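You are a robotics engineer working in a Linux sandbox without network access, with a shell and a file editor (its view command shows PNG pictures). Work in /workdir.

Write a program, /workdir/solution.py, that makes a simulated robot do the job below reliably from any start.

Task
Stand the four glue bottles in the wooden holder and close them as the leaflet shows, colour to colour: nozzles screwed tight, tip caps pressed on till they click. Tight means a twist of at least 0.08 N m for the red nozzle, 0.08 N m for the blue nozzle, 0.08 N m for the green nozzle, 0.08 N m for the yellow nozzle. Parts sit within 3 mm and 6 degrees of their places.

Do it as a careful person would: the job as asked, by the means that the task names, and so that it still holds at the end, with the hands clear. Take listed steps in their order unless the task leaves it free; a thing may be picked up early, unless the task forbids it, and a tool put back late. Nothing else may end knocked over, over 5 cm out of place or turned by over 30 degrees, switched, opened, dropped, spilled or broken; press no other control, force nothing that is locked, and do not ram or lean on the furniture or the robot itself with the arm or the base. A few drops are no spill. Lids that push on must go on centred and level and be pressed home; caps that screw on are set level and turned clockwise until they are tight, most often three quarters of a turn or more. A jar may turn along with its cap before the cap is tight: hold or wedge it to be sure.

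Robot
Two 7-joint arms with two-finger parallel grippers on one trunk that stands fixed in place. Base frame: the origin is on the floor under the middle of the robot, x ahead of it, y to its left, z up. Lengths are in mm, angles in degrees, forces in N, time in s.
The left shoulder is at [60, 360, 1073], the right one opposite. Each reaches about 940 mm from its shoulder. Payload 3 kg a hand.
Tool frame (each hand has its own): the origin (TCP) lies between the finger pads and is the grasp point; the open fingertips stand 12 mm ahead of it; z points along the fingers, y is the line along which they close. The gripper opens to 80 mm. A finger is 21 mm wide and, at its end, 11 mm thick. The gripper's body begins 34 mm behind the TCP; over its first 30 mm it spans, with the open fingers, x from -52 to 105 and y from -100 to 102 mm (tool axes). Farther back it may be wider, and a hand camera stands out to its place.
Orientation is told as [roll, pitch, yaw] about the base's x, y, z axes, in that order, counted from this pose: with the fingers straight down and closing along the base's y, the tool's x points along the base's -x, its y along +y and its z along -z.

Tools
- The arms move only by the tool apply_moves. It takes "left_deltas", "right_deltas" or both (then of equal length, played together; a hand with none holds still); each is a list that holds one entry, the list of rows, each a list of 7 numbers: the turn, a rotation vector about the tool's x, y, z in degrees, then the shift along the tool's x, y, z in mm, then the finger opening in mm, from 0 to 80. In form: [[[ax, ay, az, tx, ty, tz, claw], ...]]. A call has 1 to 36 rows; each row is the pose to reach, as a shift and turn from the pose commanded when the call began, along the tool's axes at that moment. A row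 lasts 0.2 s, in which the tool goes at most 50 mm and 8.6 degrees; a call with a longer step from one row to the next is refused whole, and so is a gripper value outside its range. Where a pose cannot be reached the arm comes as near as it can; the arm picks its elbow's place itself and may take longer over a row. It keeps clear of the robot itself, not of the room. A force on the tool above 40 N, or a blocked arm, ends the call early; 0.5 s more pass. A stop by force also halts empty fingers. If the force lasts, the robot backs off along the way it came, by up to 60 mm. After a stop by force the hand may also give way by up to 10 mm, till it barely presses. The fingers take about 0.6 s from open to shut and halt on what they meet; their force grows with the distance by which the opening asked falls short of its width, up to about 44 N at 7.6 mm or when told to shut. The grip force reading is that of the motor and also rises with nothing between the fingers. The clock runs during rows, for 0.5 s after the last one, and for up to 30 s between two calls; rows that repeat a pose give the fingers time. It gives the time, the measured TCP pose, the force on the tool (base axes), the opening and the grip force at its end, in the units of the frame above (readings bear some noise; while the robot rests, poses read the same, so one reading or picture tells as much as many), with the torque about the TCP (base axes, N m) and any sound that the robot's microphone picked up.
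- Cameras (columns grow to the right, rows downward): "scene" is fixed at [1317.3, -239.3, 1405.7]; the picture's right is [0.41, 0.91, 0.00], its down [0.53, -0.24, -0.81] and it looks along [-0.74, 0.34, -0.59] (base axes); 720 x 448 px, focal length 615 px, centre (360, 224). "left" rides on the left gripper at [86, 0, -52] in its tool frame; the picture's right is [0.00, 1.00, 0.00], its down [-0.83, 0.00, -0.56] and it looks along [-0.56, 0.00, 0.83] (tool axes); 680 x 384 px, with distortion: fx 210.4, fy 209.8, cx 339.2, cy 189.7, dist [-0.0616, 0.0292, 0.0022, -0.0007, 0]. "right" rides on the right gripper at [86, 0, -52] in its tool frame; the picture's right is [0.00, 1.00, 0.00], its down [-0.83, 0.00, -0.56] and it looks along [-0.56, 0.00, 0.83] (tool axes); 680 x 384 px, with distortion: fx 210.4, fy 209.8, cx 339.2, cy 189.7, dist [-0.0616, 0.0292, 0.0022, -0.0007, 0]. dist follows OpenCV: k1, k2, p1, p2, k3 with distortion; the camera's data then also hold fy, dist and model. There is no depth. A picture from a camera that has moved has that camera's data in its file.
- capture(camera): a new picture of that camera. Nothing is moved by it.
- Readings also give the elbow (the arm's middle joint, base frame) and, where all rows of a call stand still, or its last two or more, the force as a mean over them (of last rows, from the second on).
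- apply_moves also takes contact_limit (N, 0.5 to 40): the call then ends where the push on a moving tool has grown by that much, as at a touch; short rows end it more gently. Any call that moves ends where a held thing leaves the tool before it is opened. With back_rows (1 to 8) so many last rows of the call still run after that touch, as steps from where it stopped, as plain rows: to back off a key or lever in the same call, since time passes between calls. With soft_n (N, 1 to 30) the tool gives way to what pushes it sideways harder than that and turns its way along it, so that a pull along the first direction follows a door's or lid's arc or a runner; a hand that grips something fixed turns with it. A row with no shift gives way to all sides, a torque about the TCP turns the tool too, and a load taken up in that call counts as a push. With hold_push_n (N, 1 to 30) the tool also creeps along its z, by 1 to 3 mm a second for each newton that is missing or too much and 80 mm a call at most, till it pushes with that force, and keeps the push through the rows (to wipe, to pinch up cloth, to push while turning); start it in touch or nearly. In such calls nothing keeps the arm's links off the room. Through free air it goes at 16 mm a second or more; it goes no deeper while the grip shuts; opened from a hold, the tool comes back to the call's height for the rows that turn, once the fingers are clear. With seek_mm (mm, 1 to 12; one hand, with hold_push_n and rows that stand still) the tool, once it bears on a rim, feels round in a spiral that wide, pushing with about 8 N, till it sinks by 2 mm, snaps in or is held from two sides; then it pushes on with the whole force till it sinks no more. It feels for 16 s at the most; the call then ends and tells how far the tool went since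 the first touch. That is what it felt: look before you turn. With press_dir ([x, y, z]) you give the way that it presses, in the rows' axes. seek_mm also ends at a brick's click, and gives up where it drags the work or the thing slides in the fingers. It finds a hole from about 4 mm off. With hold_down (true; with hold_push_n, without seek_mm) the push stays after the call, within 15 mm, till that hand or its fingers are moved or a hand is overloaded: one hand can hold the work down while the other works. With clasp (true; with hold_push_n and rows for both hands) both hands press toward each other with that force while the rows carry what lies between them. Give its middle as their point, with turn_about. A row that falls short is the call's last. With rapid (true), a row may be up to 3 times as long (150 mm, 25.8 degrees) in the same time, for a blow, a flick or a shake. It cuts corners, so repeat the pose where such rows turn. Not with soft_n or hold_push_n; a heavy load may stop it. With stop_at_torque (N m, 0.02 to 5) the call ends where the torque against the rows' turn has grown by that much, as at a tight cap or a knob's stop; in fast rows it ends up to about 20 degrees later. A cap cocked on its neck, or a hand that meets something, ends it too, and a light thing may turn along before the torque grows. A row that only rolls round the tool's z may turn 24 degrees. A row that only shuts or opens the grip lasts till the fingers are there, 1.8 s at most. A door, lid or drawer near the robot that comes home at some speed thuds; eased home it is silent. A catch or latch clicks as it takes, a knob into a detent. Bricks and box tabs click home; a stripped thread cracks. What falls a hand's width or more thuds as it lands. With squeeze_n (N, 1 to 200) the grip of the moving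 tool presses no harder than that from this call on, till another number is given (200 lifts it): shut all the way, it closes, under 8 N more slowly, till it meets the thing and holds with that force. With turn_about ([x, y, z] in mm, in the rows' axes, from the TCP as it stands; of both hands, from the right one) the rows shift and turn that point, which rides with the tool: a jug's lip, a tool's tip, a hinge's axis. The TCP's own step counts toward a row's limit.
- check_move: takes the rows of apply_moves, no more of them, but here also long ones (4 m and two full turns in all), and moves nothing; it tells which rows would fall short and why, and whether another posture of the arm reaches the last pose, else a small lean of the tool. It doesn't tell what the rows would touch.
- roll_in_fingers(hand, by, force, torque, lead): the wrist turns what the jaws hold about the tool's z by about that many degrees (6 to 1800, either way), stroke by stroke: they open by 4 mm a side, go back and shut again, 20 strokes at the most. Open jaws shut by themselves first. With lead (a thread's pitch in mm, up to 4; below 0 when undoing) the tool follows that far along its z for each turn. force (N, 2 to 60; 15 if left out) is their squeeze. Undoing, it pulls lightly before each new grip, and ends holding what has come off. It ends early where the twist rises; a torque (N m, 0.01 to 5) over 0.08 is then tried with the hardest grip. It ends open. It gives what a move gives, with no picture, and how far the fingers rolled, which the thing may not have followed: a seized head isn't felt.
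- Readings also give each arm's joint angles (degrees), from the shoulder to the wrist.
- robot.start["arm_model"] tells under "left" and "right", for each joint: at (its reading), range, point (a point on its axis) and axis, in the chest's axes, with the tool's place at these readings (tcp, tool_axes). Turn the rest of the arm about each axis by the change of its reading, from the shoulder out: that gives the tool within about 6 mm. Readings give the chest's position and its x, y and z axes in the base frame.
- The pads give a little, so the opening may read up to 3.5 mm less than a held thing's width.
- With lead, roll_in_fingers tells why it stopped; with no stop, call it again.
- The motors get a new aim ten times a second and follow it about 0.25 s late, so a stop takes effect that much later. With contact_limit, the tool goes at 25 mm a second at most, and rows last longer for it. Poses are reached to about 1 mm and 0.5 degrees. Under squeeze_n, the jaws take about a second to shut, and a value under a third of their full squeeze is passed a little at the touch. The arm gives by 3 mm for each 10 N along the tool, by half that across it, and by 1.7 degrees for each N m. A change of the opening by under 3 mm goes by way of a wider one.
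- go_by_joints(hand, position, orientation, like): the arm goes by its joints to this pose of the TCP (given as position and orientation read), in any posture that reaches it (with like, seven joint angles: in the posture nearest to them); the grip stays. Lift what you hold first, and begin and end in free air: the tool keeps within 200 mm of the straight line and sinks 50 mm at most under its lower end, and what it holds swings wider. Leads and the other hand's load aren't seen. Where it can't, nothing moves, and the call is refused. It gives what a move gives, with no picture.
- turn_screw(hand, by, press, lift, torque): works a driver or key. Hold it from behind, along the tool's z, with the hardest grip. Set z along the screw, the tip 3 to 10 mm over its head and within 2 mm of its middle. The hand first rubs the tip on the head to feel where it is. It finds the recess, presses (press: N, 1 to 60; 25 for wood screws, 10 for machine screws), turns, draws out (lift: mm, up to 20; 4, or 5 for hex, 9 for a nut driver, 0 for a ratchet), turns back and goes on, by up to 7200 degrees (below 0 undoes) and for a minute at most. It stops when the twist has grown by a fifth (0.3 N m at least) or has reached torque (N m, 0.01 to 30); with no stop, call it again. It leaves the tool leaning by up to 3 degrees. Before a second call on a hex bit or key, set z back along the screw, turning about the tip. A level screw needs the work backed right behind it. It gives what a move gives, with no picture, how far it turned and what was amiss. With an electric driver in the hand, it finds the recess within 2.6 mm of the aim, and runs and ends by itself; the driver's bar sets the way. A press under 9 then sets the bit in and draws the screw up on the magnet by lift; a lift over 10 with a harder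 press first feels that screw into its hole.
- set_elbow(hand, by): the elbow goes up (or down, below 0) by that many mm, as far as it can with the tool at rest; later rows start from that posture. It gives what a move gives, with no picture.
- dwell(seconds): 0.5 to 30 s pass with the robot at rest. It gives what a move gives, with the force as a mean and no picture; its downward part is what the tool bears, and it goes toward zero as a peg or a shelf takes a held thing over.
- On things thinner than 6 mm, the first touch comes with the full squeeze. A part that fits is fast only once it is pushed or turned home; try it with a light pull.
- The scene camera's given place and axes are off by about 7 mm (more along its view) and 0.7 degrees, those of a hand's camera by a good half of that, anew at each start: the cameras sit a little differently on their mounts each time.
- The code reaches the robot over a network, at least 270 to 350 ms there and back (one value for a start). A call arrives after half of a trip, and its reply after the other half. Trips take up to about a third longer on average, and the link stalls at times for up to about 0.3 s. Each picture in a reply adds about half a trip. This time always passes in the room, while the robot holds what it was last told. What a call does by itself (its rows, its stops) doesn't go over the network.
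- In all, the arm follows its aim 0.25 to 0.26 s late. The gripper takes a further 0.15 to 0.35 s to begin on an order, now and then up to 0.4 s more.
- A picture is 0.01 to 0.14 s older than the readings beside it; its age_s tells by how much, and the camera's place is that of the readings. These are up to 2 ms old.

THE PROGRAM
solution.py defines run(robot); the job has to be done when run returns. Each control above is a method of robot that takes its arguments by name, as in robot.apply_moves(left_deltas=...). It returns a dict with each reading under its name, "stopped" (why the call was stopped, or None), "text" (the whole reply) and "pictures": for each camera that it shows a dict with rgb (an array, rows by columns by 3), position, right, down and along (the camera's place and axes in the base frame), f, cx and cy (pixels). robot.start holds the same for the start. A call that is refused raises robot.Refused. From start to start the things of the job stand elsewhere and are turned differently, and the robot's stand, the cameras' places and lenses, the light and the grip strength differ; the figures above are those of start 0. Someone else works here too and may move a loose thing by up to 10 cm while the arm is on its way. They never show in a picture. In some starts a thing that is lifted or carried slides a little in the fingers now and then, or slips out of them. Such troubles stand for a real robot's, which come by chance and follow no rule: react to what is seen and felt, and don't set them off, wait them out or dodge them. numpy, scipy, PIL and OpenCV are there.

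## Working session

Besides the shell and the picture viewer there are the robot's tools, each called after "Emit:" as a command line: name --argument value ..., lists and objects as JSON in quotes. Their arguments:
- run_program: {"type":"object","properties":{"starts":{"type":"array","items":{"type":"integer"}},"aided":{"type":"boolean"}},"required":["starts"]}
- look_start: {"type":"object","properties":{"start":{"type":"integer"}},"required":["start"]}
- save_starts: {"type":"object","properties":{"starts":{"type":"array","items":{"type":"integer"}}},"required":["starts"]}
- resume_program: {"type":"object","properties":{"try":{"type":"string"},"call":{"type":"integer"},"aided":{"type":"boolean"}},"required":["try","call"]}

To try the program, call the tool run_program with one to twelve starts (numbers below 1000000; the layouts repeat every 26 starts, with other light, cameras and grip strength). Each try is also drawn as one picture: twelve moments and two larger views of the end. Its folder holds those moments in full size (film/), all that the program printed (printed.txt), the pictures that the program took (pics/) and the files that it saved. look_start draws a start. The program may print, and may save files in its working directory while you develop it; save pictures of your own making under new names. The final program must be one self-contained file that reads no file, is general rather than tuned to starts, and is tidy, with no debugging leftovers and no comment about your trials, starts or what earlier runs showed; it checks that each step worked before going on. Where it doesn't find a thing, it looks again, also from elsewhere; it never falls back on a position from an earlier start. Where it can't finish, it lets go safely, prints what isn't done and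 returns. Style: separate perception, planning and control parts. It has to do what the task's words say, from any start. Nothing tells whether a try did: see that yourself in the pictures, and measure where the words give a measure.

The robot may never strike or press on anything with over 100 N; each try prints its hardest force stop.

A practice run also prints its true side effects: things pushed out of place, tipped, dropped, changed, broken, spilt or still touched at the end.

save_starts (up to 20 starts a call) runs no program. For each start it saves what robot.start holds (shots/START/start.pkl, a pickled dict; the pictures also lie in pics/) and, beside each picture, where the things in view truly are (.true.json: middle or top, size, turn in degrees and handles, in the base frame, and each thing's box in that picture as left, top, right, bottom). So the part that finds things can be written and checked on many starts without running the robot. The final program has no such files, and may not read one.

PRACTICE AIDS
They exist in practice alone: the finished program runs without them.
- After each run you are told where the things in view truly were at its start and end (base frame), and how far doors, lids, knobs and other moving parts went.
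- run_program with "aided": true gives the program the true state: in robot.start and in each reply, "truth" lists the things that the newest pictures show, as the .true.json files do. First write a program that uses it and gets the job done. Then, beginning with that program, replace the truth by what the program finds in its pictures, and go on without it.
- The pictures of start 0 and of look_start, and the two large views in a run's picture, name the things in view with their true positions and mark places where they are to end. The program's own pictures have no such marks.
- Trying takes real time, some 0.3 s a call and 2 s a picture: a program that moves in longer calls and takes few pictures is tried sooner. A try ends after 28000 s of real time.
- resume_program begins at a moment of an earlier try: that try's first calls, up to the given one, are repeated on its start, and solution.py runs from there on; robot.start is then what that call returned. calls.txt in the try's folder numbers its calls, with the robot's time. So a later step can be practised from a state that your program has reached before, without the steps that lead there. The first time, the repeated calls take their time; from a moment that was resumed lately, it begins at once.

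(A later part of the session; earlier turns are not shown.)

```bash
cd /workdir && cat src/m_skills.py
```

```text
# ======================================================================================================================
# Control: the skills
# ======================================================================================================================

SQUEEZE = {BOTTLE: 30.0, NOZZLE: 30.0, CAP: 200.0}
SEATED = {BOTTLE: 9.0, NOZZLE: 2.5, CAP: 6.0}
TOUCH = 5.0
TIGHT_TWIST = 0.15
LOOK_HEIGHT = 45.0
# How far the hand is sent past the touch for dragging; the arm gives, and presses with about 8 N.
DRAG_PRESS = 7.0
# Offsets from a seat that are tried in turn, across the closing line of the fingers and along it.
NUDGES = ((0, 0), (1.2, 0), (-1.2, 0), (0, 1.2), (0, -1.2), (2.5, 0), (-2.5, 0))
# Places in the holder's frame round which a lost part is looked for.
SEARCH_PLACES = ((0, 0), (-130, -110), (130, -110), (130, 130), (-130, 130), (330, -80), (330, 120))


@dataclass
class Load:
    """A part between the fingers: its frame in the tool's, and the grasp that took it."""
    arm: Arm
    part: Part
    held: Frame
    grasp: Grasp

    @property
    def gripped(self):
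        """Whether the fingers stand as wide as the grasp has them."""
        return self.grasp.width - 5.0 < self.arm.opening < self.grasp.width + 4.0

    @property
    def present(self):
        """Whether the fingers carry it at all. A bottle that has slid may still hang by its neck."""
        return self.gripped or self.part.shape is BOTTLE and self.arm.opening > 2.5

    @property
    def frame(self):
        return self.arm.tool @ self.held

    def check(self):
        if not self.gripped:
            raise Trouble(f"the {self.part} has slid out of its grasp")


class Worker:
    """Both arms at work in the scene. The first of them works, while the other rests out of its way."""

    def __init__(self, robot):
        self.arms = [Arm(robot, hand) for hand in HANDS]
        self.scene = self.move = self.load = None

    # ---- getting about

    def take_turn(self, arm):
        if arm is not self.arms[0]:
            self.park(self.arms[0])
            self.arms.reverse()

    def park(self, arm):
        if self.scene:
            self.travel(arm, arm.chain.rest)
        else:
            self.travel_blind(arm, arm.chain.rest)

    def travel_blind(self, arm, goal):
        """A move while the room is not yet known: straight up, across over everything, and down."""
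        chain = arm.chain
        if arm.pose.p[2] < chain.aloft - 10:
            arm.glide(arm.pose.at_height(chain.aloft))
        if goal.p[2] < chain.aloft - 10:
            arm.swing(chain.nearest_easy(goal.at_height(chain.aloft)) or goal.at_height(chain.aloft))
        arm.swing(goal)

    def travel(self, arm, goal):
        load = [self.load.held(solid.corners) for solid in self.load.part.shape.solids] if self.load else []
        above, *others = route(self.scene, arm.chain, arm.pose, goal, load)
        if above.p[2] > arm.pose.p[2] + 1:
            arm.go(above)
        for pose in others:
            arm.swing(pose)
        if self.load:
            self.load.check()
        if others[-1].p[2] > goal.p[2] or abs(arm.opening - arm.claw) > 3 and not self.load:
            arm.go(goal)

    # ---- looking

    def survey(self):
        """Finds the holder, the cameras' mounts and everything on the table."""
        views = [arm.first_view for arm in self.arms]
        holder = self.first_sight(views)
        self.park(self.arms[1])
        for arm in list(self.arms):
            self.take_turn(arm)
            views += self.look_over_holder(arm, holder)
        holder = calibrate(views)
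        if holder is None:
            raise Trouble("the holder does not show from close by")
        self.scene = Scene(holder, views)

    def look_over_holder(self, arm, holder):
        """Pictures from all round the holder. The hand comes in from above, and does so again after a failed move."""
        views, inside = [], False
        for pose in survey_poses(arm.chain, holder):
            try:
                if inside:
                    arm.swing(pose)
                else:
                    self.travel_blind(arm, pose)
                views.append(arm.look())
                inside = True
            except Trouble:
                inside = False
        return views

    def first_sight(self, views):
        """A rough pose of the holder, from the pictures at hand or else from new ones high over the table."""
        spotted = list(filter(None, map(spot_holder, views)))
        for arm, ahead, yaw in itertools.product(list(self.arms), (450.0, 620.0), (0.0, -90.0)):
            if spotted:
                break
            self.park(self.arms[1])
            self.take_turn(arm)
            lookout = HandPose(arm.chain.shoulder * (1, 0.2, 1) + (ahead, 0.0, 0.0), arm.chain.sense * yaw)
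            self.travel_blind(arm, lookout.at_height(arm.chain.aloft))
            spotted = list(filter(None, [spot_holder(arm.look())]))
        if not spotted:
            raise Trouble("the holder is nowhere to be seen")
        return max(spotted, key=lambda found: found[1].agreement)[0]

    def look_round(self, point, count):
        """Pictures of a place from several sides."""
        arm = min(self.arms, key=lambda arm: np.linalg.norm(arm.chain.shoulder - point) - 60 * (arm is self.arms[0]))
        self.take_turn(arm)
        arm.claw, views = 80.0, []
        for pose in itertools.islice(viewing_poses(self.scene, arm.chain, point), count):
            self.travel(arm, pose)
            views.append(arm.look())
        return views

    def seek(self, part):
        """Finds a part whose place is not known: where it was last, then all round the holder."""
        scene, best = self.scene, (0.0, None)
        places = [] if part.last_place is None else [part.last_place]
        for place in places + [scene.holder.frame((x, y, 0.0)) for x, y in SEARCH_PLACES]:
            views = self.look_round(place, 4)
            if not views:
                continue
            scene.check_stacks(views)
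            if scene.find_on_seat(part, views):
                return
            best = max(best, scene.best_pose(part, views, place, 280.0, fallen=True), key=FIRST)
            part.frame = best[1] if best[0] > SURELY_SEEN else None
            scene.follow_moved(views, part)
            if part.frame:
                break
        part.frame = best[1]
        if part.frame is None:
            part.vain_searches += 1
            raise Trouble(f"the {part} is nowhere to be seen")
        scene.map_surroundings()

    def inspect(self):
        """A last look at the closed bottles. A cap that does not show on its nozzle counts as not done."""
        views = self.look_round(self.scene.holder.frame.p, 2)
        for part in self.scene.parts.values():
            if views and part.shape is CAP and part.done and not self.scene.is_seated(part, views):
                part.forget()

    # ---- taking and setting down

    def take(self, part, aside):
        """Picks the part up, after a look from just above it. Gives the seats that the grasp was chosen for."""
        for _ in range(4):
            self.move = move = Planner(self.scene, part).next_move(self.arms, aside)
            if move is None:
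                if not aside:
                    part.forget()
                raise Trouble(f"there is no way to grasp the {part}")
            self.take_turn(move.arm)
            move.arm.claw = move.grasp.opening
            self.travel(move.arm, move.grasp.pose.shifted(LOOK_HEIGHT * UP))
            view, before = move.arm.look(), part.frame
            confirmed = self.scene.confirm(part, view)
            if not confirmed and not self.scene.find(part, [view], before.p, 130.0):
                part.forget()
                raise Trouble(f"the {part} is not where it was seen")
            self.scene.follow_moved([view], part)
            grasp = Planner(self.scene, part).adjusted(move, before) if confirmed else None
            if grasp:
                self.grip(move.arm, part, grasp)
                return move.seats
        raise Trouble(f"the {part} does not stay where it was seen")

    def grip(self, arm, part, grasp):
        """From just above the part: down round it, shut the fingers, and lift."""
        arm.settle(grasp.pose.shifted((LOOK_HEIGHT - 8) * UP), 1.2)
        if arm.lower(grasp.pose.p[2], 3.0, TOUCH) and arm.tool.p[2] > grasp.pose.p[2] + 2.5:
            raise Trouble(f"the hand met something over the {part}")
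        held = arm.tool.inverse @ part.frame
        arm.jaws(0.0, squeeze_n=SQUEEZE[part.shape])
        off_centre = held((0.0, 0.0, held.inverse.p[2]))[1]
        self.load = Load(arm, part, held.shifted((0.0, -off_centre, 0.0)), grasp)
        part.forget()
        if not self.load.gripped:
            self.load = None
            arm.jaws(grasp.opening)
            raise Trouble(f"the fingers did not close on the {part}")
        arm.rise(20.0, step=8.0)

    def offer(self, seats, rim):
        """Carries the load to just over one of the seats, rim mm higher, and measures how it sits in the hand."""
        load, arm = self.load, self.load.arm
        for _ in range(3):
            load.check()
            planner = Planner(self.scene, load.part)
            _, seat, pose = planner.placing(arm.chain, load.held, load.grasp.opening, seats, arm.pose.yaw)
            if seat is None:
                raise Trouble(f"the {load.part} cannot be set down as it is held")
            hover = pose.shifted((rim + 16.0) * UP)
            if np.linalg.norm((arm.commanded.inverse @ hover.frame).change) < 25:
                arm.go(hover, step=8.0)
            else:
                self.travel(arm, hover)
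            view = arm.look()
            held = self.scene.in_hand(load.part, load.held, view) if load.gripped else None
            if held is None:
                raise Trouble(f"the {load.part} is not properly between the fingers")
            slid, load.held = (load.held.inverse @ held).change, held
            if np.linalg.norm(slid[3:5]) < 5 and np.linalg.norm(slid[:3]) < 8:
                return view, seat
        raise Trouble(f"the {load.part} keeps moving in the fingers")

    def pose_for(self, seat):
        """The hand's pose, nearest to its present one, that puts the load on the seat."""
        load, here = self.load, self.load.arm.pose
        return min(placings(load.part.shape, load.held, seat), key=lambda pose: abs(wrap(pose.yaw - here.yaw)))

    def set_on(self):
        """Sets the load on its seat and keeps hold of it."""
        load, arm, part, scene = self.load, self.load.arm, self.load.part, self.scene
        depth, arm.sounds, seat = RIM[part.shape] - SET[part.shape], "", None
        for nudge in NUDGES:
            view, _ = self.offer([scene.seat(part, SET)], depth)
            measured = scene.measure_seat(part, view)
            # A seat that is gone after a try has come up with the part, and has to go back down with it.
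            caught, seat = measured is None, measured or seat
            if seat is None:
                raise Trouble(f"the seat of the {part} is not as expected")
            pose = self.pose_for(seat)
            pose = pose.shifted(turn("z", pose.yaw) @ (*nudge, 0.0) * (not caught))
            arm.settle(pose.shifted((depth + 4.0) * UP), 0.5)
            arm.lower(pose.p[2] - 7.0, 1.5, TOUCH)
            load.check()
            if "snap" in arm.sounds or load.frame.p[2] - seat.p[2] < SEATED[part.shape] + 2.5 * caught:
                part.frame, part.placed = seat, True
                return
            arm.rise(max(pose.p[2] + depth + 16.0 - arm.tool.p[2], 2.0), step=6.0)
        raise Trouble(f"the {part} does not go onto its seat")

    def put_down(self, seats):
        """Puts the load on one of these places on the table."""
        load, arm = self.load, self.load.arm
        _, seat = self.offer(seats, 0.0)
        pose = self.pose_for(seat)
        arm.go(pose.shifted(6.0 * UP), step=8.0)
        if not arm.lower(pose.p[2] - 8.0, 1.5, TOUCH):
            raise Trouble(f"the {load.part} did not meet the table")
        load.part.frame = seat if seat.lean < 45 else pose.frame @ load.held
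        self.let_go()

    def let_go(self):
        load, self.load, self.move = self.load, None, None
        load.arm.jaws(load.grasp.opening)
        load.arm.rise(LOOK_HEIGHT, step=10.0)

    # ---- closing

    def come_above(self, part, height, opening):
        """Brings an upright hand over a part on its seat. Gives the arm and its pose at this height of the part."""
        choice = Planner(self.scene, part).from_above(self.arms, part.frame((0.0, 0.0, height)), opening)
        if not choice:
            raise Trouble(f"no hand reaches the {part} from straight above")
        arm, pose = choice
        self.take_turn(arm)
        arm.claw = max(opening, 40.0)
        self.travel(arm, pose.at_height(part.frame.p[2] + GRIP_HEIGHT[part.shape] + LOOK_HEIGHT))
        self.check_seated(arm, part)
        return arm, HandPose(part.frame((0.0, 0.0, height)), pose.yaw)

    def check_seated(self, arm, part):
        if not self.scene.is_seated(part, [arm.look()]):
            part.forget()
            raise Trouble(f"the {part} does not show on its seat")

    def screw_tight(self, nozzle):
        """Turns a nozzle that sits on its neck until the twist says that it is tight."""
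        opening = float(round(NOZZLE.size[0] + GRIP_GAP))
        arm, pose = self.come_above(nozzle, GRIP_HEIGHT[NOZZLE], opening)
        arm.settle(pose.shifted(20.0 * UP), 0.6)
        if arm.lower(pose.p[2], 3.0, TOUCH):
            raise Trouble(f"the fingers met something beside the {nozzle}")
        stop = arm.roll(1100.0, force=20.0, torque=TIGHT_TWIST, lead=THREAD_LEAD)
        arm.jaws(opening)
        arm.rise(LOOK_HEIGHT)
        self.check_seated(arm, nozzle)
        if "torque" not in stop or self.scene.proud(nozzle) > 2.0:
            raise Trouble(f"the {nozzle} did not come tight")

    def press_held(self):
        """Presses the cap that the fingers hold onto its nozzle. Tells whether it clicked."""
        arm = self.load.arm
        for force in (14.0, 20.0):
            if "snap" not in arm.sounds:
                arm.lower(arm.tool.p[2] - 12.0, 1.0, force)
        return "snap" in arm.sounds

    def press_from_above(self, cap):
        """Presses a cap that sits on its nozzle home with the shut fingertips."""
        arm, pose = self.come_above(cap, CAP.size[2] + FINGERTIP, 0.0)
        arm.jaws(0.0, squeeze_n=15.0)
        arm.settle(pose.shifted(5.0 * UP), 0.8)
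        arm.lower(pose.p[2] - 14.0, 1.0, 22.0)
        arm.rise(LOOK_HEIGHT - 15.0)
        arm.jaws(40.0)
        self.check_seated(arm, cap)
        if self.scene.proud(cap) > 2.0:
            raise Trouble(f"the {cap} did not go home")

    # ---- whole steps

    def carry(self, part):
        """Takes the part to its seat or, where no grasp does for that, to a better place on the table."""
        seats = self.take(part, aside=False)
        if self.scene.on_table(seats[0]):
            self.put_down(seats)
            return
        self.set_on()
        clicked = part.shape is CAP and self.press_held()
        self.let_go()
        if part.shape is not NOZZLE:
            self.check_seated(self.arms[0], part)
        part.done = clicked

    def assemble(self, part):
        """Brings one part from wherever it is to its finished state."""
        if part.frame is None:
            self.seek(part)
        for _ in range(4):
            if not part.placed:
                self.carry(part)
        if not part.placed:
            raise Trouble(f"no grasp on the {part} does for its seat")
        if part.shape is NOZZLE:
            self.screw_tight(part)
        if part.shape is CAP and not part.done:
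            self.press_from_above(part)
        part.done = True

    def move_aside(self, part):
        """Takes a part from a place that the full holder would wall in, and puts it where there is room."""
        self.put_down(self.take(part, aside=True))

    def drag(self, part):
        """Drags a part clear, with the shut fingertips pressed on top of it. It is then looked for afresh."""
        drag = Planner(self.scene, part).dragging(self.arms)
        if drag is None:
            raise Trouble(f"there is no way to drag the {part}")
        arm = drag.arm
        self.take_turn(arm)
        arm.claw = 60.0
        self.travel(arm, drag.pose.shifted(LOOK_HEIGHT * UP))
        confirmed = self.scene.confirm(part, arm.look())
        part.forget(drag.pose.p + drag.shift / 2)
        if not confirmed:
            raise Trouble(f"the {part} is not where it was seen")
        arm.jaws(0.0, squeeze_n=15.0)
        if not arm.lower(drag.pose.p[2] - 20.0, 2.0, TOUCH) or arm.tool.p[2] > drag.pose.p[2] + 10.0:
            raise Trouble(f"the fingertips did not come down on the {part}")
        pressing = arm.pose.shifted(-DRAG_PRESS * UP)
        arm.glide(pressing, step=2.0)
        arm.glide(pressing.shifted(drag.shift), step=3.0, contact_limit=10.0)
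        arm.rise(LOOK_HEIGHT, step=8.0)

    # ---- after a trouble

    def recover(self):
        """Frees the hand without dropping what it holds, and lifts it clear.

        A grasp that failed is noted, and its part will be looked at afresh.
        """
        arm, load, move, self.move = self.arms[0], self.load, self.move, None
        arm.wait()
        for rescue in (self.stand_on_table, self.lower_to_table):
            if self.load and load.present and not load.part.placed:
                with suppress(Trouble):
                    rescue()
        if self.load and not load.part.placed:
            load.part.forget(load.frame(load.part.shape.middle))
        with suppress(Trouble):
            if self.load:
                self.let_go()
            else:
                arm.rise(LOOK_HEIGHT, step=10.0)
        if move:
            move.part.failed_grasps.append(move.grasp.pose)
            if move.part.frame and not move.part.placed:
                move.part.forget()

    def stand_on_table(self):
        self.load.arm.rise(20.0, step=8.0)
        self.put_down(Planner(self.scene, self.load.part).free_seats())

    def lower_to_table(self):
        """Lowers the load, however it is held, until it touches: over a free place if the arm gets there."""
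        load, arm = self.load, self.load.arm
        planner, taken = Planner(self.scene, load.part), load.grasp.pose
        for spot, turned in itertools.product(planner.free_spots(), (0, 45, -45, 90, -90)):
            down = HandPose(spot * (1, 1, 0) + taken.p[2] * UP, arm.pose.yaw + turned, taken.tilt)
            if planner.pose_cost(arm.chain, down, load.grasp.opening) < np.inf:
                with suppress(Trouble):
                    self.travel(arm, down.shifted(60.0 * UP))
                break
        if load.present:
            arm.lower(self.scene.table + FINGERTIP, 2.0, TOUCH)

    def draw_back(self):
        """Lets go of whatever is still held, and takes the working hand away from the table."""
        with suppress(Trouble):
            if self.load:
                self.recover()
            self.park(self.arms[0])
```

```bash
cd /workdir && cat src/i_plan.py src/j_agenda.py
```

```text
# ======================================================================================================================
# Planning: room for the hand, grasps and routes
# ======================================================================================================================

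GRIP_HEIGHT = {BOTTLE: 86.0, NOZZLE: 16.5, CAP: 16.0}
GRIP_GAP = 15.0
LEAST_GAP = 1.5
AWKWARD = 4.0
HEADROOM = 45.0
# The hand's body in the tool's frame. Boxes: the palm, the block behind it, the camera's bracket and the camera.
HAND_BOXES = (((-33, -101, -140), (33, 102, -34)), ((-54, -17, -98), (-33, 17, -44)),
              ((33, -15, -100), (80, 15, -55)), ((80, -15, -100), (105, 15, -47)))
HAND_BALLS = (((0.0, -53.8, -72.7), 50.5), ((0.0, 52.8, -79.7), 50.5))
# How far a finger's knuckle, just behind the pad, stands out from the pad's face.
KNUCKLE = np.array([19.0, 24.0])


@lru_cache(maxsize=None)
def hand_points(opening):
    """Points all over the hand's surface, in the tool's frame."""
    points = [circle(48.0, 30) + z * UP for z in range(-280, -90, 12)]
    for low, high in HAND_BOXES:
        axes = [np.linspace(a, b, (b - a) // 9 + 2) for a, b in zip(low, high)]
        grid = np.stack(np.meshgrid(*axes), -1).reshape(-1, 3)
        points.append(grid[((grid == low) | (grid == high)).any(1)])
    for (middle, radius), angle in itertools.product(HAND_BALLS, np.radians(np.arange(-40, 91, 10))):
        ring = circle(radius * np.cos(angle), int(36 * np.cos(angle)) + 1)
        points.append(ring + radius * np.sin(angle) * UP + middle)
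    points += [np.linspace((-10, y, -4), (10, y, -4), 5) for y in np.outer((-1, 1), opening / 2 + KNUCKLE).ravel()]
    for solid in finger_solids(opening):
        points += [np.linspace(a, b, 5) for a, b in itertools.combinations(solid.corners, 2)]
    return np.unique(np.vstack(points).round(), axis=0)


def body_gap(points):
    """How far the nearest of these points, in the tool's frame, is from the hand's body."""
    boxes = [np.linalg.norm(points - np.clip(points, low, high), axis=1) for low, high in HAND_BOXES]
    balls = [np.linalg.norm(points - middle, axis=1) - radius for middle, radius in HAND_BALLS]
    return float(np.min(boxes + balls))


class Room:
    """What the hand has to stay clear of. Each solid reaches down to the table, so the way up is always free."""

    def __init__(self, solids, table):
        self.solids = [solid.down_to(table) for solid in solids]
        self.peaks = np.array([solid.corners[solid.corners[:, 2].argmax()] for solid in solids])
        self.bounds = np.reshape([(solid.corners.min(0), solid.corners.max(0)) for solid in self.solids], (-1, 2, 3))

    def clearance(self, points, radius=0.0):
        """The gap, up to 20 mm, between the nearest solid and balls round the points."""
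        gap, points = 20.0 + radius, np.asfortranarray(points)
        apart = np.maximum(self.bounds[:, 0] - points.max(0), points.min(0) - self.bounds[:, 1]).max(1)
        for k in np.argsort(apart):
            if gap <= max(apart[k], 0.0):
                break
            near = ((points > self.bounds[k, 0] - gap) & (points < self.bounds[k, 1] + gap)).all(1)
            gap = self.solids[k].distance(points[near]).min(initial=gap)
        return float(gap - radius)


@dataclass
class Grasp:
    """A hand pose round a part, the part's width between the fingers, and how much less sure the hold is."""
    pose: HandPose
    width: float
    cost: float

    @property
    def opening(self):
        return float(min(round(self.width + GRIP_GAP), 80))


@dataclass
class Move:
    """A way to carry a part: the arm, the grasp, and the seats that the part can then be put on."""
    part: Part
    arm: object
    grasp: Grasp
    seats: list
    cost: float


@dataclass
class Drag:
    """A way to drag a part over the table: the arm, its pose on top of the part, and the shift."""
    arm: object
    pose: HandPose
    shift: np.ndarray


def grip_lines(part, step):
    """Level lines through the part's axis: their heights on the axis, headings, the widths there, and costs."""
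    axes, size = part.frame.R, part.shape.size
    across = heading(axes[:, 2]) + 90
    if part.shape is not BOTTLE and abs(axes[2, 2]) > 0.97:
        height = GRIP_HEIGHT[part.shape] if axes[2, 2] > 0 else 6.0
        return [(height, line, size[0], 0.0) for line in np.arange(0.0, 180.0, 2 * step)]
    if part.shape is not BOTTLE:
        lengthwise = [(size[2] / 2, across - 90, size[2], 3.0)] if abs(axes[2, 2]) < 0.2 else []
        return [(9.0, across, size[0], 0.0), (18.0, across, size[0], 0.5), *lengthwise]
    if not part.fallen:
        return [(GRIP_HEIGHT[BOTTLE], heading(axes[:, 1]), size[1], 0.0), (78.0, heading(axes[:, 0]), size[0], 3.0)]
    sides = [k for k in (0, 1) if abs(axes[2, k]) < 0.3]
    return [(103.5, across, NECK_WIDTH, 4.0)] + [(height, heading(axes[:, k]), size[k], cost) for k in sides
                                                 for height, cost in ((74.0, 0.0), (52.0, 0.5), (24.0, 1.5))]


def grasps(part, table, step):
    """The ways, step degrees apart, to take the part from above.

    Those like one that has failed cost more, and those like two are left out.
    """
    tilts = np.arange(-30.0, 53.0, step)
    for (height, line, width, cost), side, tilt in itertools.product(grip_lines(part, step), (-90, 90), tilts):
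        lowest = table + 2.5 + FINGERTIP * np.cos(np.radians(tilt)) + 9 * abs(np.sin(np.radians(tilt)))
        point = part.frame((0.0, 0.0, height))
        pose = HandPose(point, line + side, tilt).at_height(max(point[2], lowest))
        unlike = [np.linalg.norm([*(pose.p - failed.p), wrap(pose.yaw - failed.yaw), 2 * (tilt - failed.tilt)])
                  for failed in part.failed_grasps]
        failures = ramp(np.array(unlike), 50.0, 0.0).sum()
        if failures < 1.4:
            yield Grasp(pose, width, cost + 0.04 * abs(tilt) + 5 * failures)


def standing_tilt(held):
    """The hand's tilt at which the held part (its frame in the tool's) is upright."""
    return float(np.degrees(np.arctan2(held.R[0, 2], -held.R[2, 2])))


def holding(held, seat, yaw):
    """The hand's pose at this yaw that stands the held part upright on the seat."""
    pose = HandPose(np.zeros(3), yaw, standing_tilt(held))
    return pose.shifted(seat.p - pose.frame(held.p))


def placings(shape, held, seat):
    """The hand's poses that put the held part on the seat. A seat with a level z is a place to lay it on the table."""
    lengthwise = abs(held.R[1, 2]) > 0.7
    if seat.lean > 45:
        poses = []
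        for tilt in (0.0, -25.0, 25.0) if lengthwise else wrap(standing_tilt(held) + np.array([-90.0, 90.0])):
            axis = HandPose(np.zeros(3), 0.0, tilt).frame.R @ held.R[:, 2]
            pose = HandPose(np.zeros(3), heading(seat.R[:, 2]) - heading(axis), tilt)
            lying = resting(shape, pose.frame.R @ held.R, seat.p[2])
            poses.append(pose.shifted(seat.p * (1, 1, 0) + lying.p - pose.frame(held.p)))
        return poses
    if lengthwise:
        return []
    if shape is BOTTLE:
        yaws = seat.yaw - (holding(held, seat, 0.0).frame @ held).yaw + np.array([0.0, 180.0])
    else:
        yaws = seat.yaw + np.arange(0.0, 360.0, 30.0)
    return [holding(held, seat, yaw) for yaw in yaws]


class Planner:
    """Chooses how one part is taken and set down."""

    def __init__(self, scene, part, solids=None):
        self.scene, self.part = scene, part
        base = scene.base(part) if part.shape is CAP and solids is None else None
        self.solids = solids or scene.solids(part, base)
        self.room = Room(self.solids + scene.boards, scene.table)
        self.heaps = Room(scene.heaps, scene.table)
        self.base = Room(base.solids if base else [], scene.table)

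    def supposing(self, frame):
        """The planner for the part if it were at this frame."""
        return Planner(self.scene, replace(self.part, frame=frame), self.solids)

    def pose_cost(self, chain, pose, opening, held=None):
        """How tight and how strained the pose is; infinite if the hand does not fit or the arm does not reach."""
        hand, table = hand_points(opening), self.scene.table
        if pose.p[2] + (hand @ pose.frame.R[2]).min() - table < LEAST_GAP or not chain.may_reach(pose):
            return np.inf
        points = pose.frame(hand)
        gap = min(self.room.clearance(points), body_gap(pose.frame.inverse(self.room.peaks)))
        if gap < LEAST_GAP or self.base.clearance(points) < LEAST_GAP:
            return np.inf
        if held and any(solid.distance(held.inverse(hand[hand[:, 2] > -70])).min() < LEAST_GAP
                        for solid in self.part.shape.solids):
            return np.inf
        joints = chain.solve(pose)
        if chain.spare(joints) < 0:
            return np.inf
        for points_of_arm, radius in zip(chain.wrist(joints), (WRIST_RADIUS, 0.0)):
            gap = min(gap, self.room.clearance(points_of_arm, radius), points_of_arm[:, 2].min() - radius - table)
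        if gap < LEAST_GAP:
            return np.inf
        return (3 * ramp(gap, 15.0, 0.0) ** 2 + 3 * ramp(chain.spare(joints), 30.0, 0.0) ** 2
                + 2 * ramp(self.heaps.clearance(points), 8.0, -8.0))

    def placing(self, chain, held, opening, seats, yaw):
        """The cheapest way (cost, seat, pose) to put the held part on one of the seats, coming from this yaw."""
        best = (np.inf, None, None)
        for number, seat in enumerate(seats):
            steepest = 92.0 if self.scene.on_table(seat) else 55.0
            options = [chain.wound(pose) for pose in placings(self.part.shape, held, seat) if abs(pose.tilt) < steepest]
            for pose in sorted(options, key=lambda pose: abs(pose.yaw - yaw)):
                cost = 0.1 * number + 0.002 * abs(pose.yaw - yaw) + 0.02 * abs(pose.tilt)
                if cost < best[0]:
                    cost += self.pose_cost(chain, pose, opening, held)
                    best = min(best, (cost, seat, pose), key=FIRST)
        return best

    def carrying(self, arms, seats=None, steps=(7.5, 2.5)):
        """The cheapest move onto one of the seats, or without seats the cheapest grasp. The first arm is preferred."""
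        best, onward = Move(self.part, None, None, seats, np.inf), {}
        for step in steps:
            for grasp in sorted(grasps(self.part, self.scene.table, step), key=lambda grasp: grasp.cost):
                held = grasp.pose.frame.inverse @ self.part.frame
                hold = (*(held.p / 4).round(), *(30 * held.R[:, 2]).round(),
                        *(held.R[1] * (self.part.shape is BOTTLE)).round())
                for number, arm in enumerate(arms):
                    pose = arm.chain.wound(grasp.pose)
                    cost = grasp.cost + 0.4 * number + 0.001 * abs(pose.yaw - arm.pose.yaw)
                    if cost + onward.get((arm, hold), 0.0) < best.cost:
                        cost += self.pose_cost(arm.chain, pose, grasp.opening, held)
                        if seats is not None and cost < best.cost and (arm, hold) not in onward:
                            onward[arm, hold] = self.placing(arm.chain, held, grasp.opening, seats, pose.yaw)[0]
                        cost += onward.get((arm, hold), 0.0)
                        if cost < best.cost:
                            best = Move(self.part, arm, grasp, seats, cost)
            if best.cost < AWKWARD + 2 * (seats is not None):
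                break
        return best

    def next_move(self, arms, aside):
        """The move that gets the part farthest: onto its seat, else upright onto the table, else to lie better."""
        def choices():
            if not aside:
                yield [self.scene.seat(self.part, SET)]
            if self.carrying(arms).arm:
                yield self.free_seats()
                if self.part.fallen:
                    yield from self.lying_seats(arms)

        moves = (self.carrying(arms, seats) for seats in choices() if seats)
        return next((move for move in moves if move.arm), None)

    def adjusted(self, move, before):
        """The move's grasp, now that the part is seen a little off its frame before; None if that no longer fits."""
        now, pose, chain = self.part.frame, move.grasp.pose, move.arm.chain
        spin = heading((now.R @ before.R.T)[:, 0])
        grasp = Grasp(HandPose(now(before.inverse(pose.p)), pose.yaw + spin, pose.tilt), move.grasp.width, 0.0)
        held = grasp.pose.frame.inverse @ now
        return grasp if self.pose_cost(chain, chain.wound(grasp.pose), grasp.opening, held) < np.inf else None

    def from_above(self, arms, point, opening, shift=0.0, tilts=(0.0,)):
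        """The best arm and pose for work with the TCP at this point, also all along a shift from it; or None.

        A tilt turns the hand about its fingertips.
        """
        best = (np.inf, None)
        for tilt, (number, arm), wrist in itertools.product(tilts, enumerate(arms), range(-150, 61, 15)):
            pose = HandPose(point, arm.chain.azimuth(point) + arm.chain.sense * wrist, tilt)
            pose = pose.shifted(-FINGERTIP * (UP + pose.frame.R[:, 2]))
            cost = 0.4 * number + 0.004 * abs(wrist + 45) + 0.1 * abs(tilt)
            shares = np.linspace(0, 1, int(np.ceil(np.linalg.norm(shift) / 30)) + 1)
            for share in shares:
                if cost < best[0]:
                    cost += self.pose_cost(arm.chain, pose.shifted(share * shift), opening) / len(shares)
            best = min(best, (cost, (arm, pose)), key=FIRST)
        return best[1]

    def slides(self):
        """The shifts by which the part can slide over the table without meeting anything."""
        scene, frame, table = self.scene, self.part.frame, self.scene.known_table
        surface, middle = frame(self.part.shape.seams[::5]), frame(self.part.shape.middle)
        rooms = [Room([solid], scene.table) for solid in self.solids + scene.boards + scene.heaps]
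        gaps = [min(room.clearance(surface), 5.0) - 1.0 for room in rooms]

        def free(shift):
            return (table.distance(middle + shift) <= max(table.distance(middle), 0.0)
                    and all(room.clearance(surface + shift) > gap for room, gap in zip(rooms, gaps)))

        for way in circle(1.0, 16) @ turn("z", heading(frame.R[:, 2])).T:
            yield from itertools.takewhile(free, np.outer(np.arange(15.0, 151.0, 15.0), way))

    def dragging(self, arms):
        """A way to drag the part, with the shut fingertips on top of it, to where it can be taken; or None."""
        frame, shape, drags = self.part.frame, self.part.shape, []
        touch = frame(shape.middle) * (1, 1, 0) + (frame(shape.seams)[:, 2].max() + FINGERTIP) * UP

        def cost(shift):
            toppling = 6 * self.part.on_edge * abs(unit(shift) @ frame.R[:, 1])
            grasping = self.supposing(frame.shifted(shift)).carrying(arms, None, (15.0,)).cost
            return grasping + toppling + 0.02 * np.linalg.norm(shift)

        for total, shift in sorted(((cost(shift), shift) for shift in self.slides()), key=FIRST):
            if total < np.inf and len(drags) < 4 and all(np.linalg.norm(shift - drag.shift) > 25 for drag in drags):
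                choice = self.from_above(arms, touch, 0.0, shift, (0.0, -20.0, 20.0, -35.0, 35.0, 48.0))
                drags += [Drag(*choice, shift)] if choice else []
        useful = (drag for drag in drags if self.supposing(frame.shifted(drag.shift)).next_move(arms, False))
        return next(itertools.chain(useful, drags), None)

    def free_spots(self):
        """Places on the bare table: roomy ones near the robot first, away from any other part that has fallen."""
        scene, table, chosen = self.scene, self.scene.known_table, []
        xs, ys, _ = (np.arange(low, high, 15.0) for low, high in zip(table.corners.min(0), table.corners.max(0)))
        spots = np.array([(x, y, scene.table) for x in xs for y in ys])
        fixed, anything = (np.min([solid.distance(spots + 3 * UP) for solid in solids], axis=0) for solids in
                           (scene.holder.solids + scene.boards, self.room.solids + self.heaps.solids))
        hardship = (np.linalg.norm(spots[:, :2] - (450.0, 0.0), axis=1) - 4 * np.minimum(fixed, 80.0)
                    - 6 * np.minimum(anything, 55.0) + 4 * np.maximum(table.distance(spots), -25.0))
        for other in scene.parts.values():
            if other.fallen and other is not self.part:
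                hardship += 8 * np.maximum(200.0 - np.linalg.norm(spots - other.frame(other.shape.middle), axis=1), 0.0)
        free = (table.distance(spots) < 0) & (anything > self.part.shape.size[0] / 2 + 13)
        for spot in spots[free][np.argsort(hardship[free])]:
            if len(chosen) < 10 and all(np.linalg.norm(other - spot) > 50 for other in chosen):
                chosen.append(spot)
        return chosen

    def free_seats(self):
        """Frames in which the part could stand on the bare table."""
        yaws = self.scene.holder.frame.yaw + np.array([90.0, 0.0] if self.part.shape is BOTTLE else [0.0])
        return [Frame.upright(*spot[:2], self.scene.table, yaw) for spot in self.free_spots() for yaw in yaws]

    def lying_seats(self, arms):
        """Lists of ways to lay a fallen part from which it could be stood up: easily, spot by spot, then at all."""
        shape, awkward = self.part.shape, []
        standing = self.free_seats() if shape is BOTTLE else [self.scene.home(self.part).shifted(6.0 * UP)]
        roll = turn("z", 90 * self.part.on_edge)
        for spot in self.free_spots():
            easy = []
            for yaw in np.arange(0.0, 360.0, 45.0):
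                lying = resting(shape, turn("z", yaw) @ turn("x", 90) @ roll, self.scene.table)
                frame = lying.shifted((spot - lying(shape.middle)) * (1, 1, 0))
                if min(room.clearance(frame(shape.seams[::7])) for room in (self.room, self.heaps)) > 8:
                    cost = self.supposing(frame).carrying(arms, standing, (7.5,)).cost
                    if cost < np.inf:
                        seat = Frame(frame.p * (1, 1, 0) + self.scene.table * UP, frame.R)
                        (easy if cost < AWKWARD + 3 else awkward).append(seat)
            yield easy
        yield awkward


def route(scene, chain, start, goal, load=()):
    """Poses high over all that stands on the table, from above the start to above the goal.

    The arm can go by its joints from each to the next. load holds the corners of what the hand carries.
    """
    points = np.vstack([hand_points(80.0)[::5], (0.0, 0.0, 15.0), *load])
    goal, boards = chain.wound(goal), Room(scene.boards, scene.table)
    poses = [start.towards(goal, share) for share in np.linspace(0, 1, 7)]
    unseen = scene.table + BOTTLE.size[2] + (0.0 if load else HOLDER_SIZE[2])
    top = max(unseen, *(solid.corners[:, 2].max() for solid in scene.solids()))
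    height = top + HEADROOM + max(-(points @ pose.frame.R.T)[:, 2].min() for pose in poses)
    poses = [pose.at_height(max(pose.p[2], height)) for pose in poses]
    anchor = chain.shoulder + 450.0 * unit((scene.holder.frame.p - chain.shoulder) * (1, 1, 0))

    def clear(frame):
        return frame(points)[:, 2].min() > top + HEADROOM / 2 and boards.clearance(frame(points)) > 12

    def drawn_in(pose):
        options = (pose.shifted(share * (anchor - pose.p) * (1, 1, 0)) for share in np.linspace(0, 1, 8))
        return next((option for option in options if chain.ease(option) > 3 and clear(option.frame)), pose)

    def legs(first, last):
        ends = chain.solve(poses[first]), chain.solve(poses[last])
        if last - first == 1 or all(end is not None for end in ends) and all(
                clear(chain.forward(joints)[0]) for joints in np.linspace(*ends, 9)[1:-1]):
            return [poses[last]]
        middle = (first + last) // 2
        poses[middle] = drawn_in(poses[middle])
        return legs(first, middle) + legs(middle, last)

    return [poses[0], *legs(0, len(poses) - 1)]


def viewing_poses(scene, chain, point):
    """Hand poses, clear of everything, from which a place on the table is seen from different sides."""
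    boards = Room(scene.boards, scene.table)
    for wrist, height in ((0, 200), (-170, 190), (-85, 210), (80, 190), (-40, 280), (-130, 280)):
        yaw = chain.azimuth(point) + chain.sense * wrist
        above = HandPose(point * (1, 1, 0) + turn("z", yaw) @ (-75.0, 0.0, scene.table + height), yaw, 5.0)
        inward = unit((scene.holder.frame.p - point) * (1, 1, 0))
        options = (chain.nearest_easy(above.shifted(distance * inward)) for distance in (0, 50, 100))
        yield from itertools.islice(
            (pose for pose in options if pose and boards.clearance(pose.frame(hand_points(80.0))) > 15), 1)


# ======================================================================================================================
# Planning: the order of the work
# ======================================================================================================================

MOST_SETBACKS = 8
MOST_SEARCHES = 3
MOST_DETOURS = 3


class Agenda:
    """Keeps to the leaflet's order: all bottles, then all nozzles, then all tip caps.

    In between it has lost parts looked for, and parts moved aside that the full holder would wall in.
    """

    def __init__(self, scene, arms):
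        self.scene, self.arms = scene, arms
        self.later_costs, self.detours = {}, []

    def later_cost(self, part):
        """How hard it will be to grasp a loose part when its turn comes and the holder is full."""
        if (part, part.frame) not in self.later_costs:
            solids = self.scene.holder.solids
            for other in self.scene.parts.values():
                if other.stage > part.stage:
                    solids += other.solids
                elif other is not part:
                    solids += [solid.at(self.scene.home(other)) for solid in other.shape.solids]
            self.later_costs[part, part.frame] = Planner(self.scene, part, solids).carrying(self.arms).cost
        return self.later_costs[part, part.frame]

    def easier_now(self, part):
        return Planner(self.scene, part).carrying(self.arms).cost < self.later_cost(part) - 1.0

    def can_move(self, part, *without):
        return Planner(self.scene, part, self.scene.solids(part, *without)).next_move(self.arms, False) is not None

    def can_drag(self, part, *without):
        return ((part.fallen or part.shape is not BOTTLE) and self.detours.count(part) < MOST_DETOURS
                and Planner(self.scene, part, self.scene.solids(part, *without)).dragging(self.arms) is not None)

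    def can_move_aside(self, part):
        """Loose parts may be moved aside, and bottles that have no nozzle yet."""
        built_in = part.placed and (part.shape is not BOTTLE or self.scene.parts[NOZZLE, part.colour].placed)
        return (not built_in and self.detours.count(part) < MOST_DETOURS
                and Planner(self.scene, part).next_move(self.arms, True) is not None)

    def make_room(self, part):
        """For a part that cannot be moved as it lies: to drag it clear, or to move aside what hems it in; or None."""
        if self.can_drag(part):
            return "drag", part
        others = [other for other in self.scene.parts.values() if other is not part and other.frame
                  and np.linalg.norm(other.frame.p - part.frame.p) < 300 and self.can_move_aside(other)]
        others.sort(key=lambda other: np.linalg.norm(other.frame.p - part.frame(part.shape.middle)))
        for possible in (self.can_move, self.can_drag):
            if others and possible(part, *others):
                return next(("move_aside", other) for count, other in enumerate(others, 1)
                            if possible(part, *others[:count]))
        return None

    def next_step(self):
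        """What to do next and with which part; None if there is nothing more to try."""
        scene = self.scene
        undone = [part for part in scene.parts.values()
                  if not part.done and part.setbacks < MOST_SETBACKS and part.vain_searches < MOST_SEARCHES]
        due = [part for part in undone if scene.base(part) is None or scene.base(part).done]
        if not due:
            return None
        for part in undone:
            if part.frame is None and part.vain_searches < MOST_SEARCHES - 1:
                return "seek", part
        stage = min(part.stage for part in due)
        walled_in = [part for part in undone if part.shape is not BOTTLE and part.frame and not part.placed
                     and self.later_cost(part) > AWKWARD]

        def urgency(part):
            distances = [np.linalg.norm(part.frame.p - other.frame.p) for other in walled_in if part.frame]
            return part.setbacks - 3 * (part.fallen or part.placed), min(distances, default=0.0)

        queue = sorted((part for part in due if part.stage == stage), key=urgency)
        for part in queue:
            if part.frame and not part.placed and not self.can_move(part):
                detour = self.make_room(part)
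                if detour is None:
                    continue
            else:
                detour = next((("move_aside", other) for other in walled_in if other.stage > stage and not part.fallen
                               and self.detours.count(other) < 2 and self.easier_now(other)), None)
            if detour:
                self.detours.append(detour[1])
            return detour or ("assemble", part)
        return "assemble", queue[0]
```

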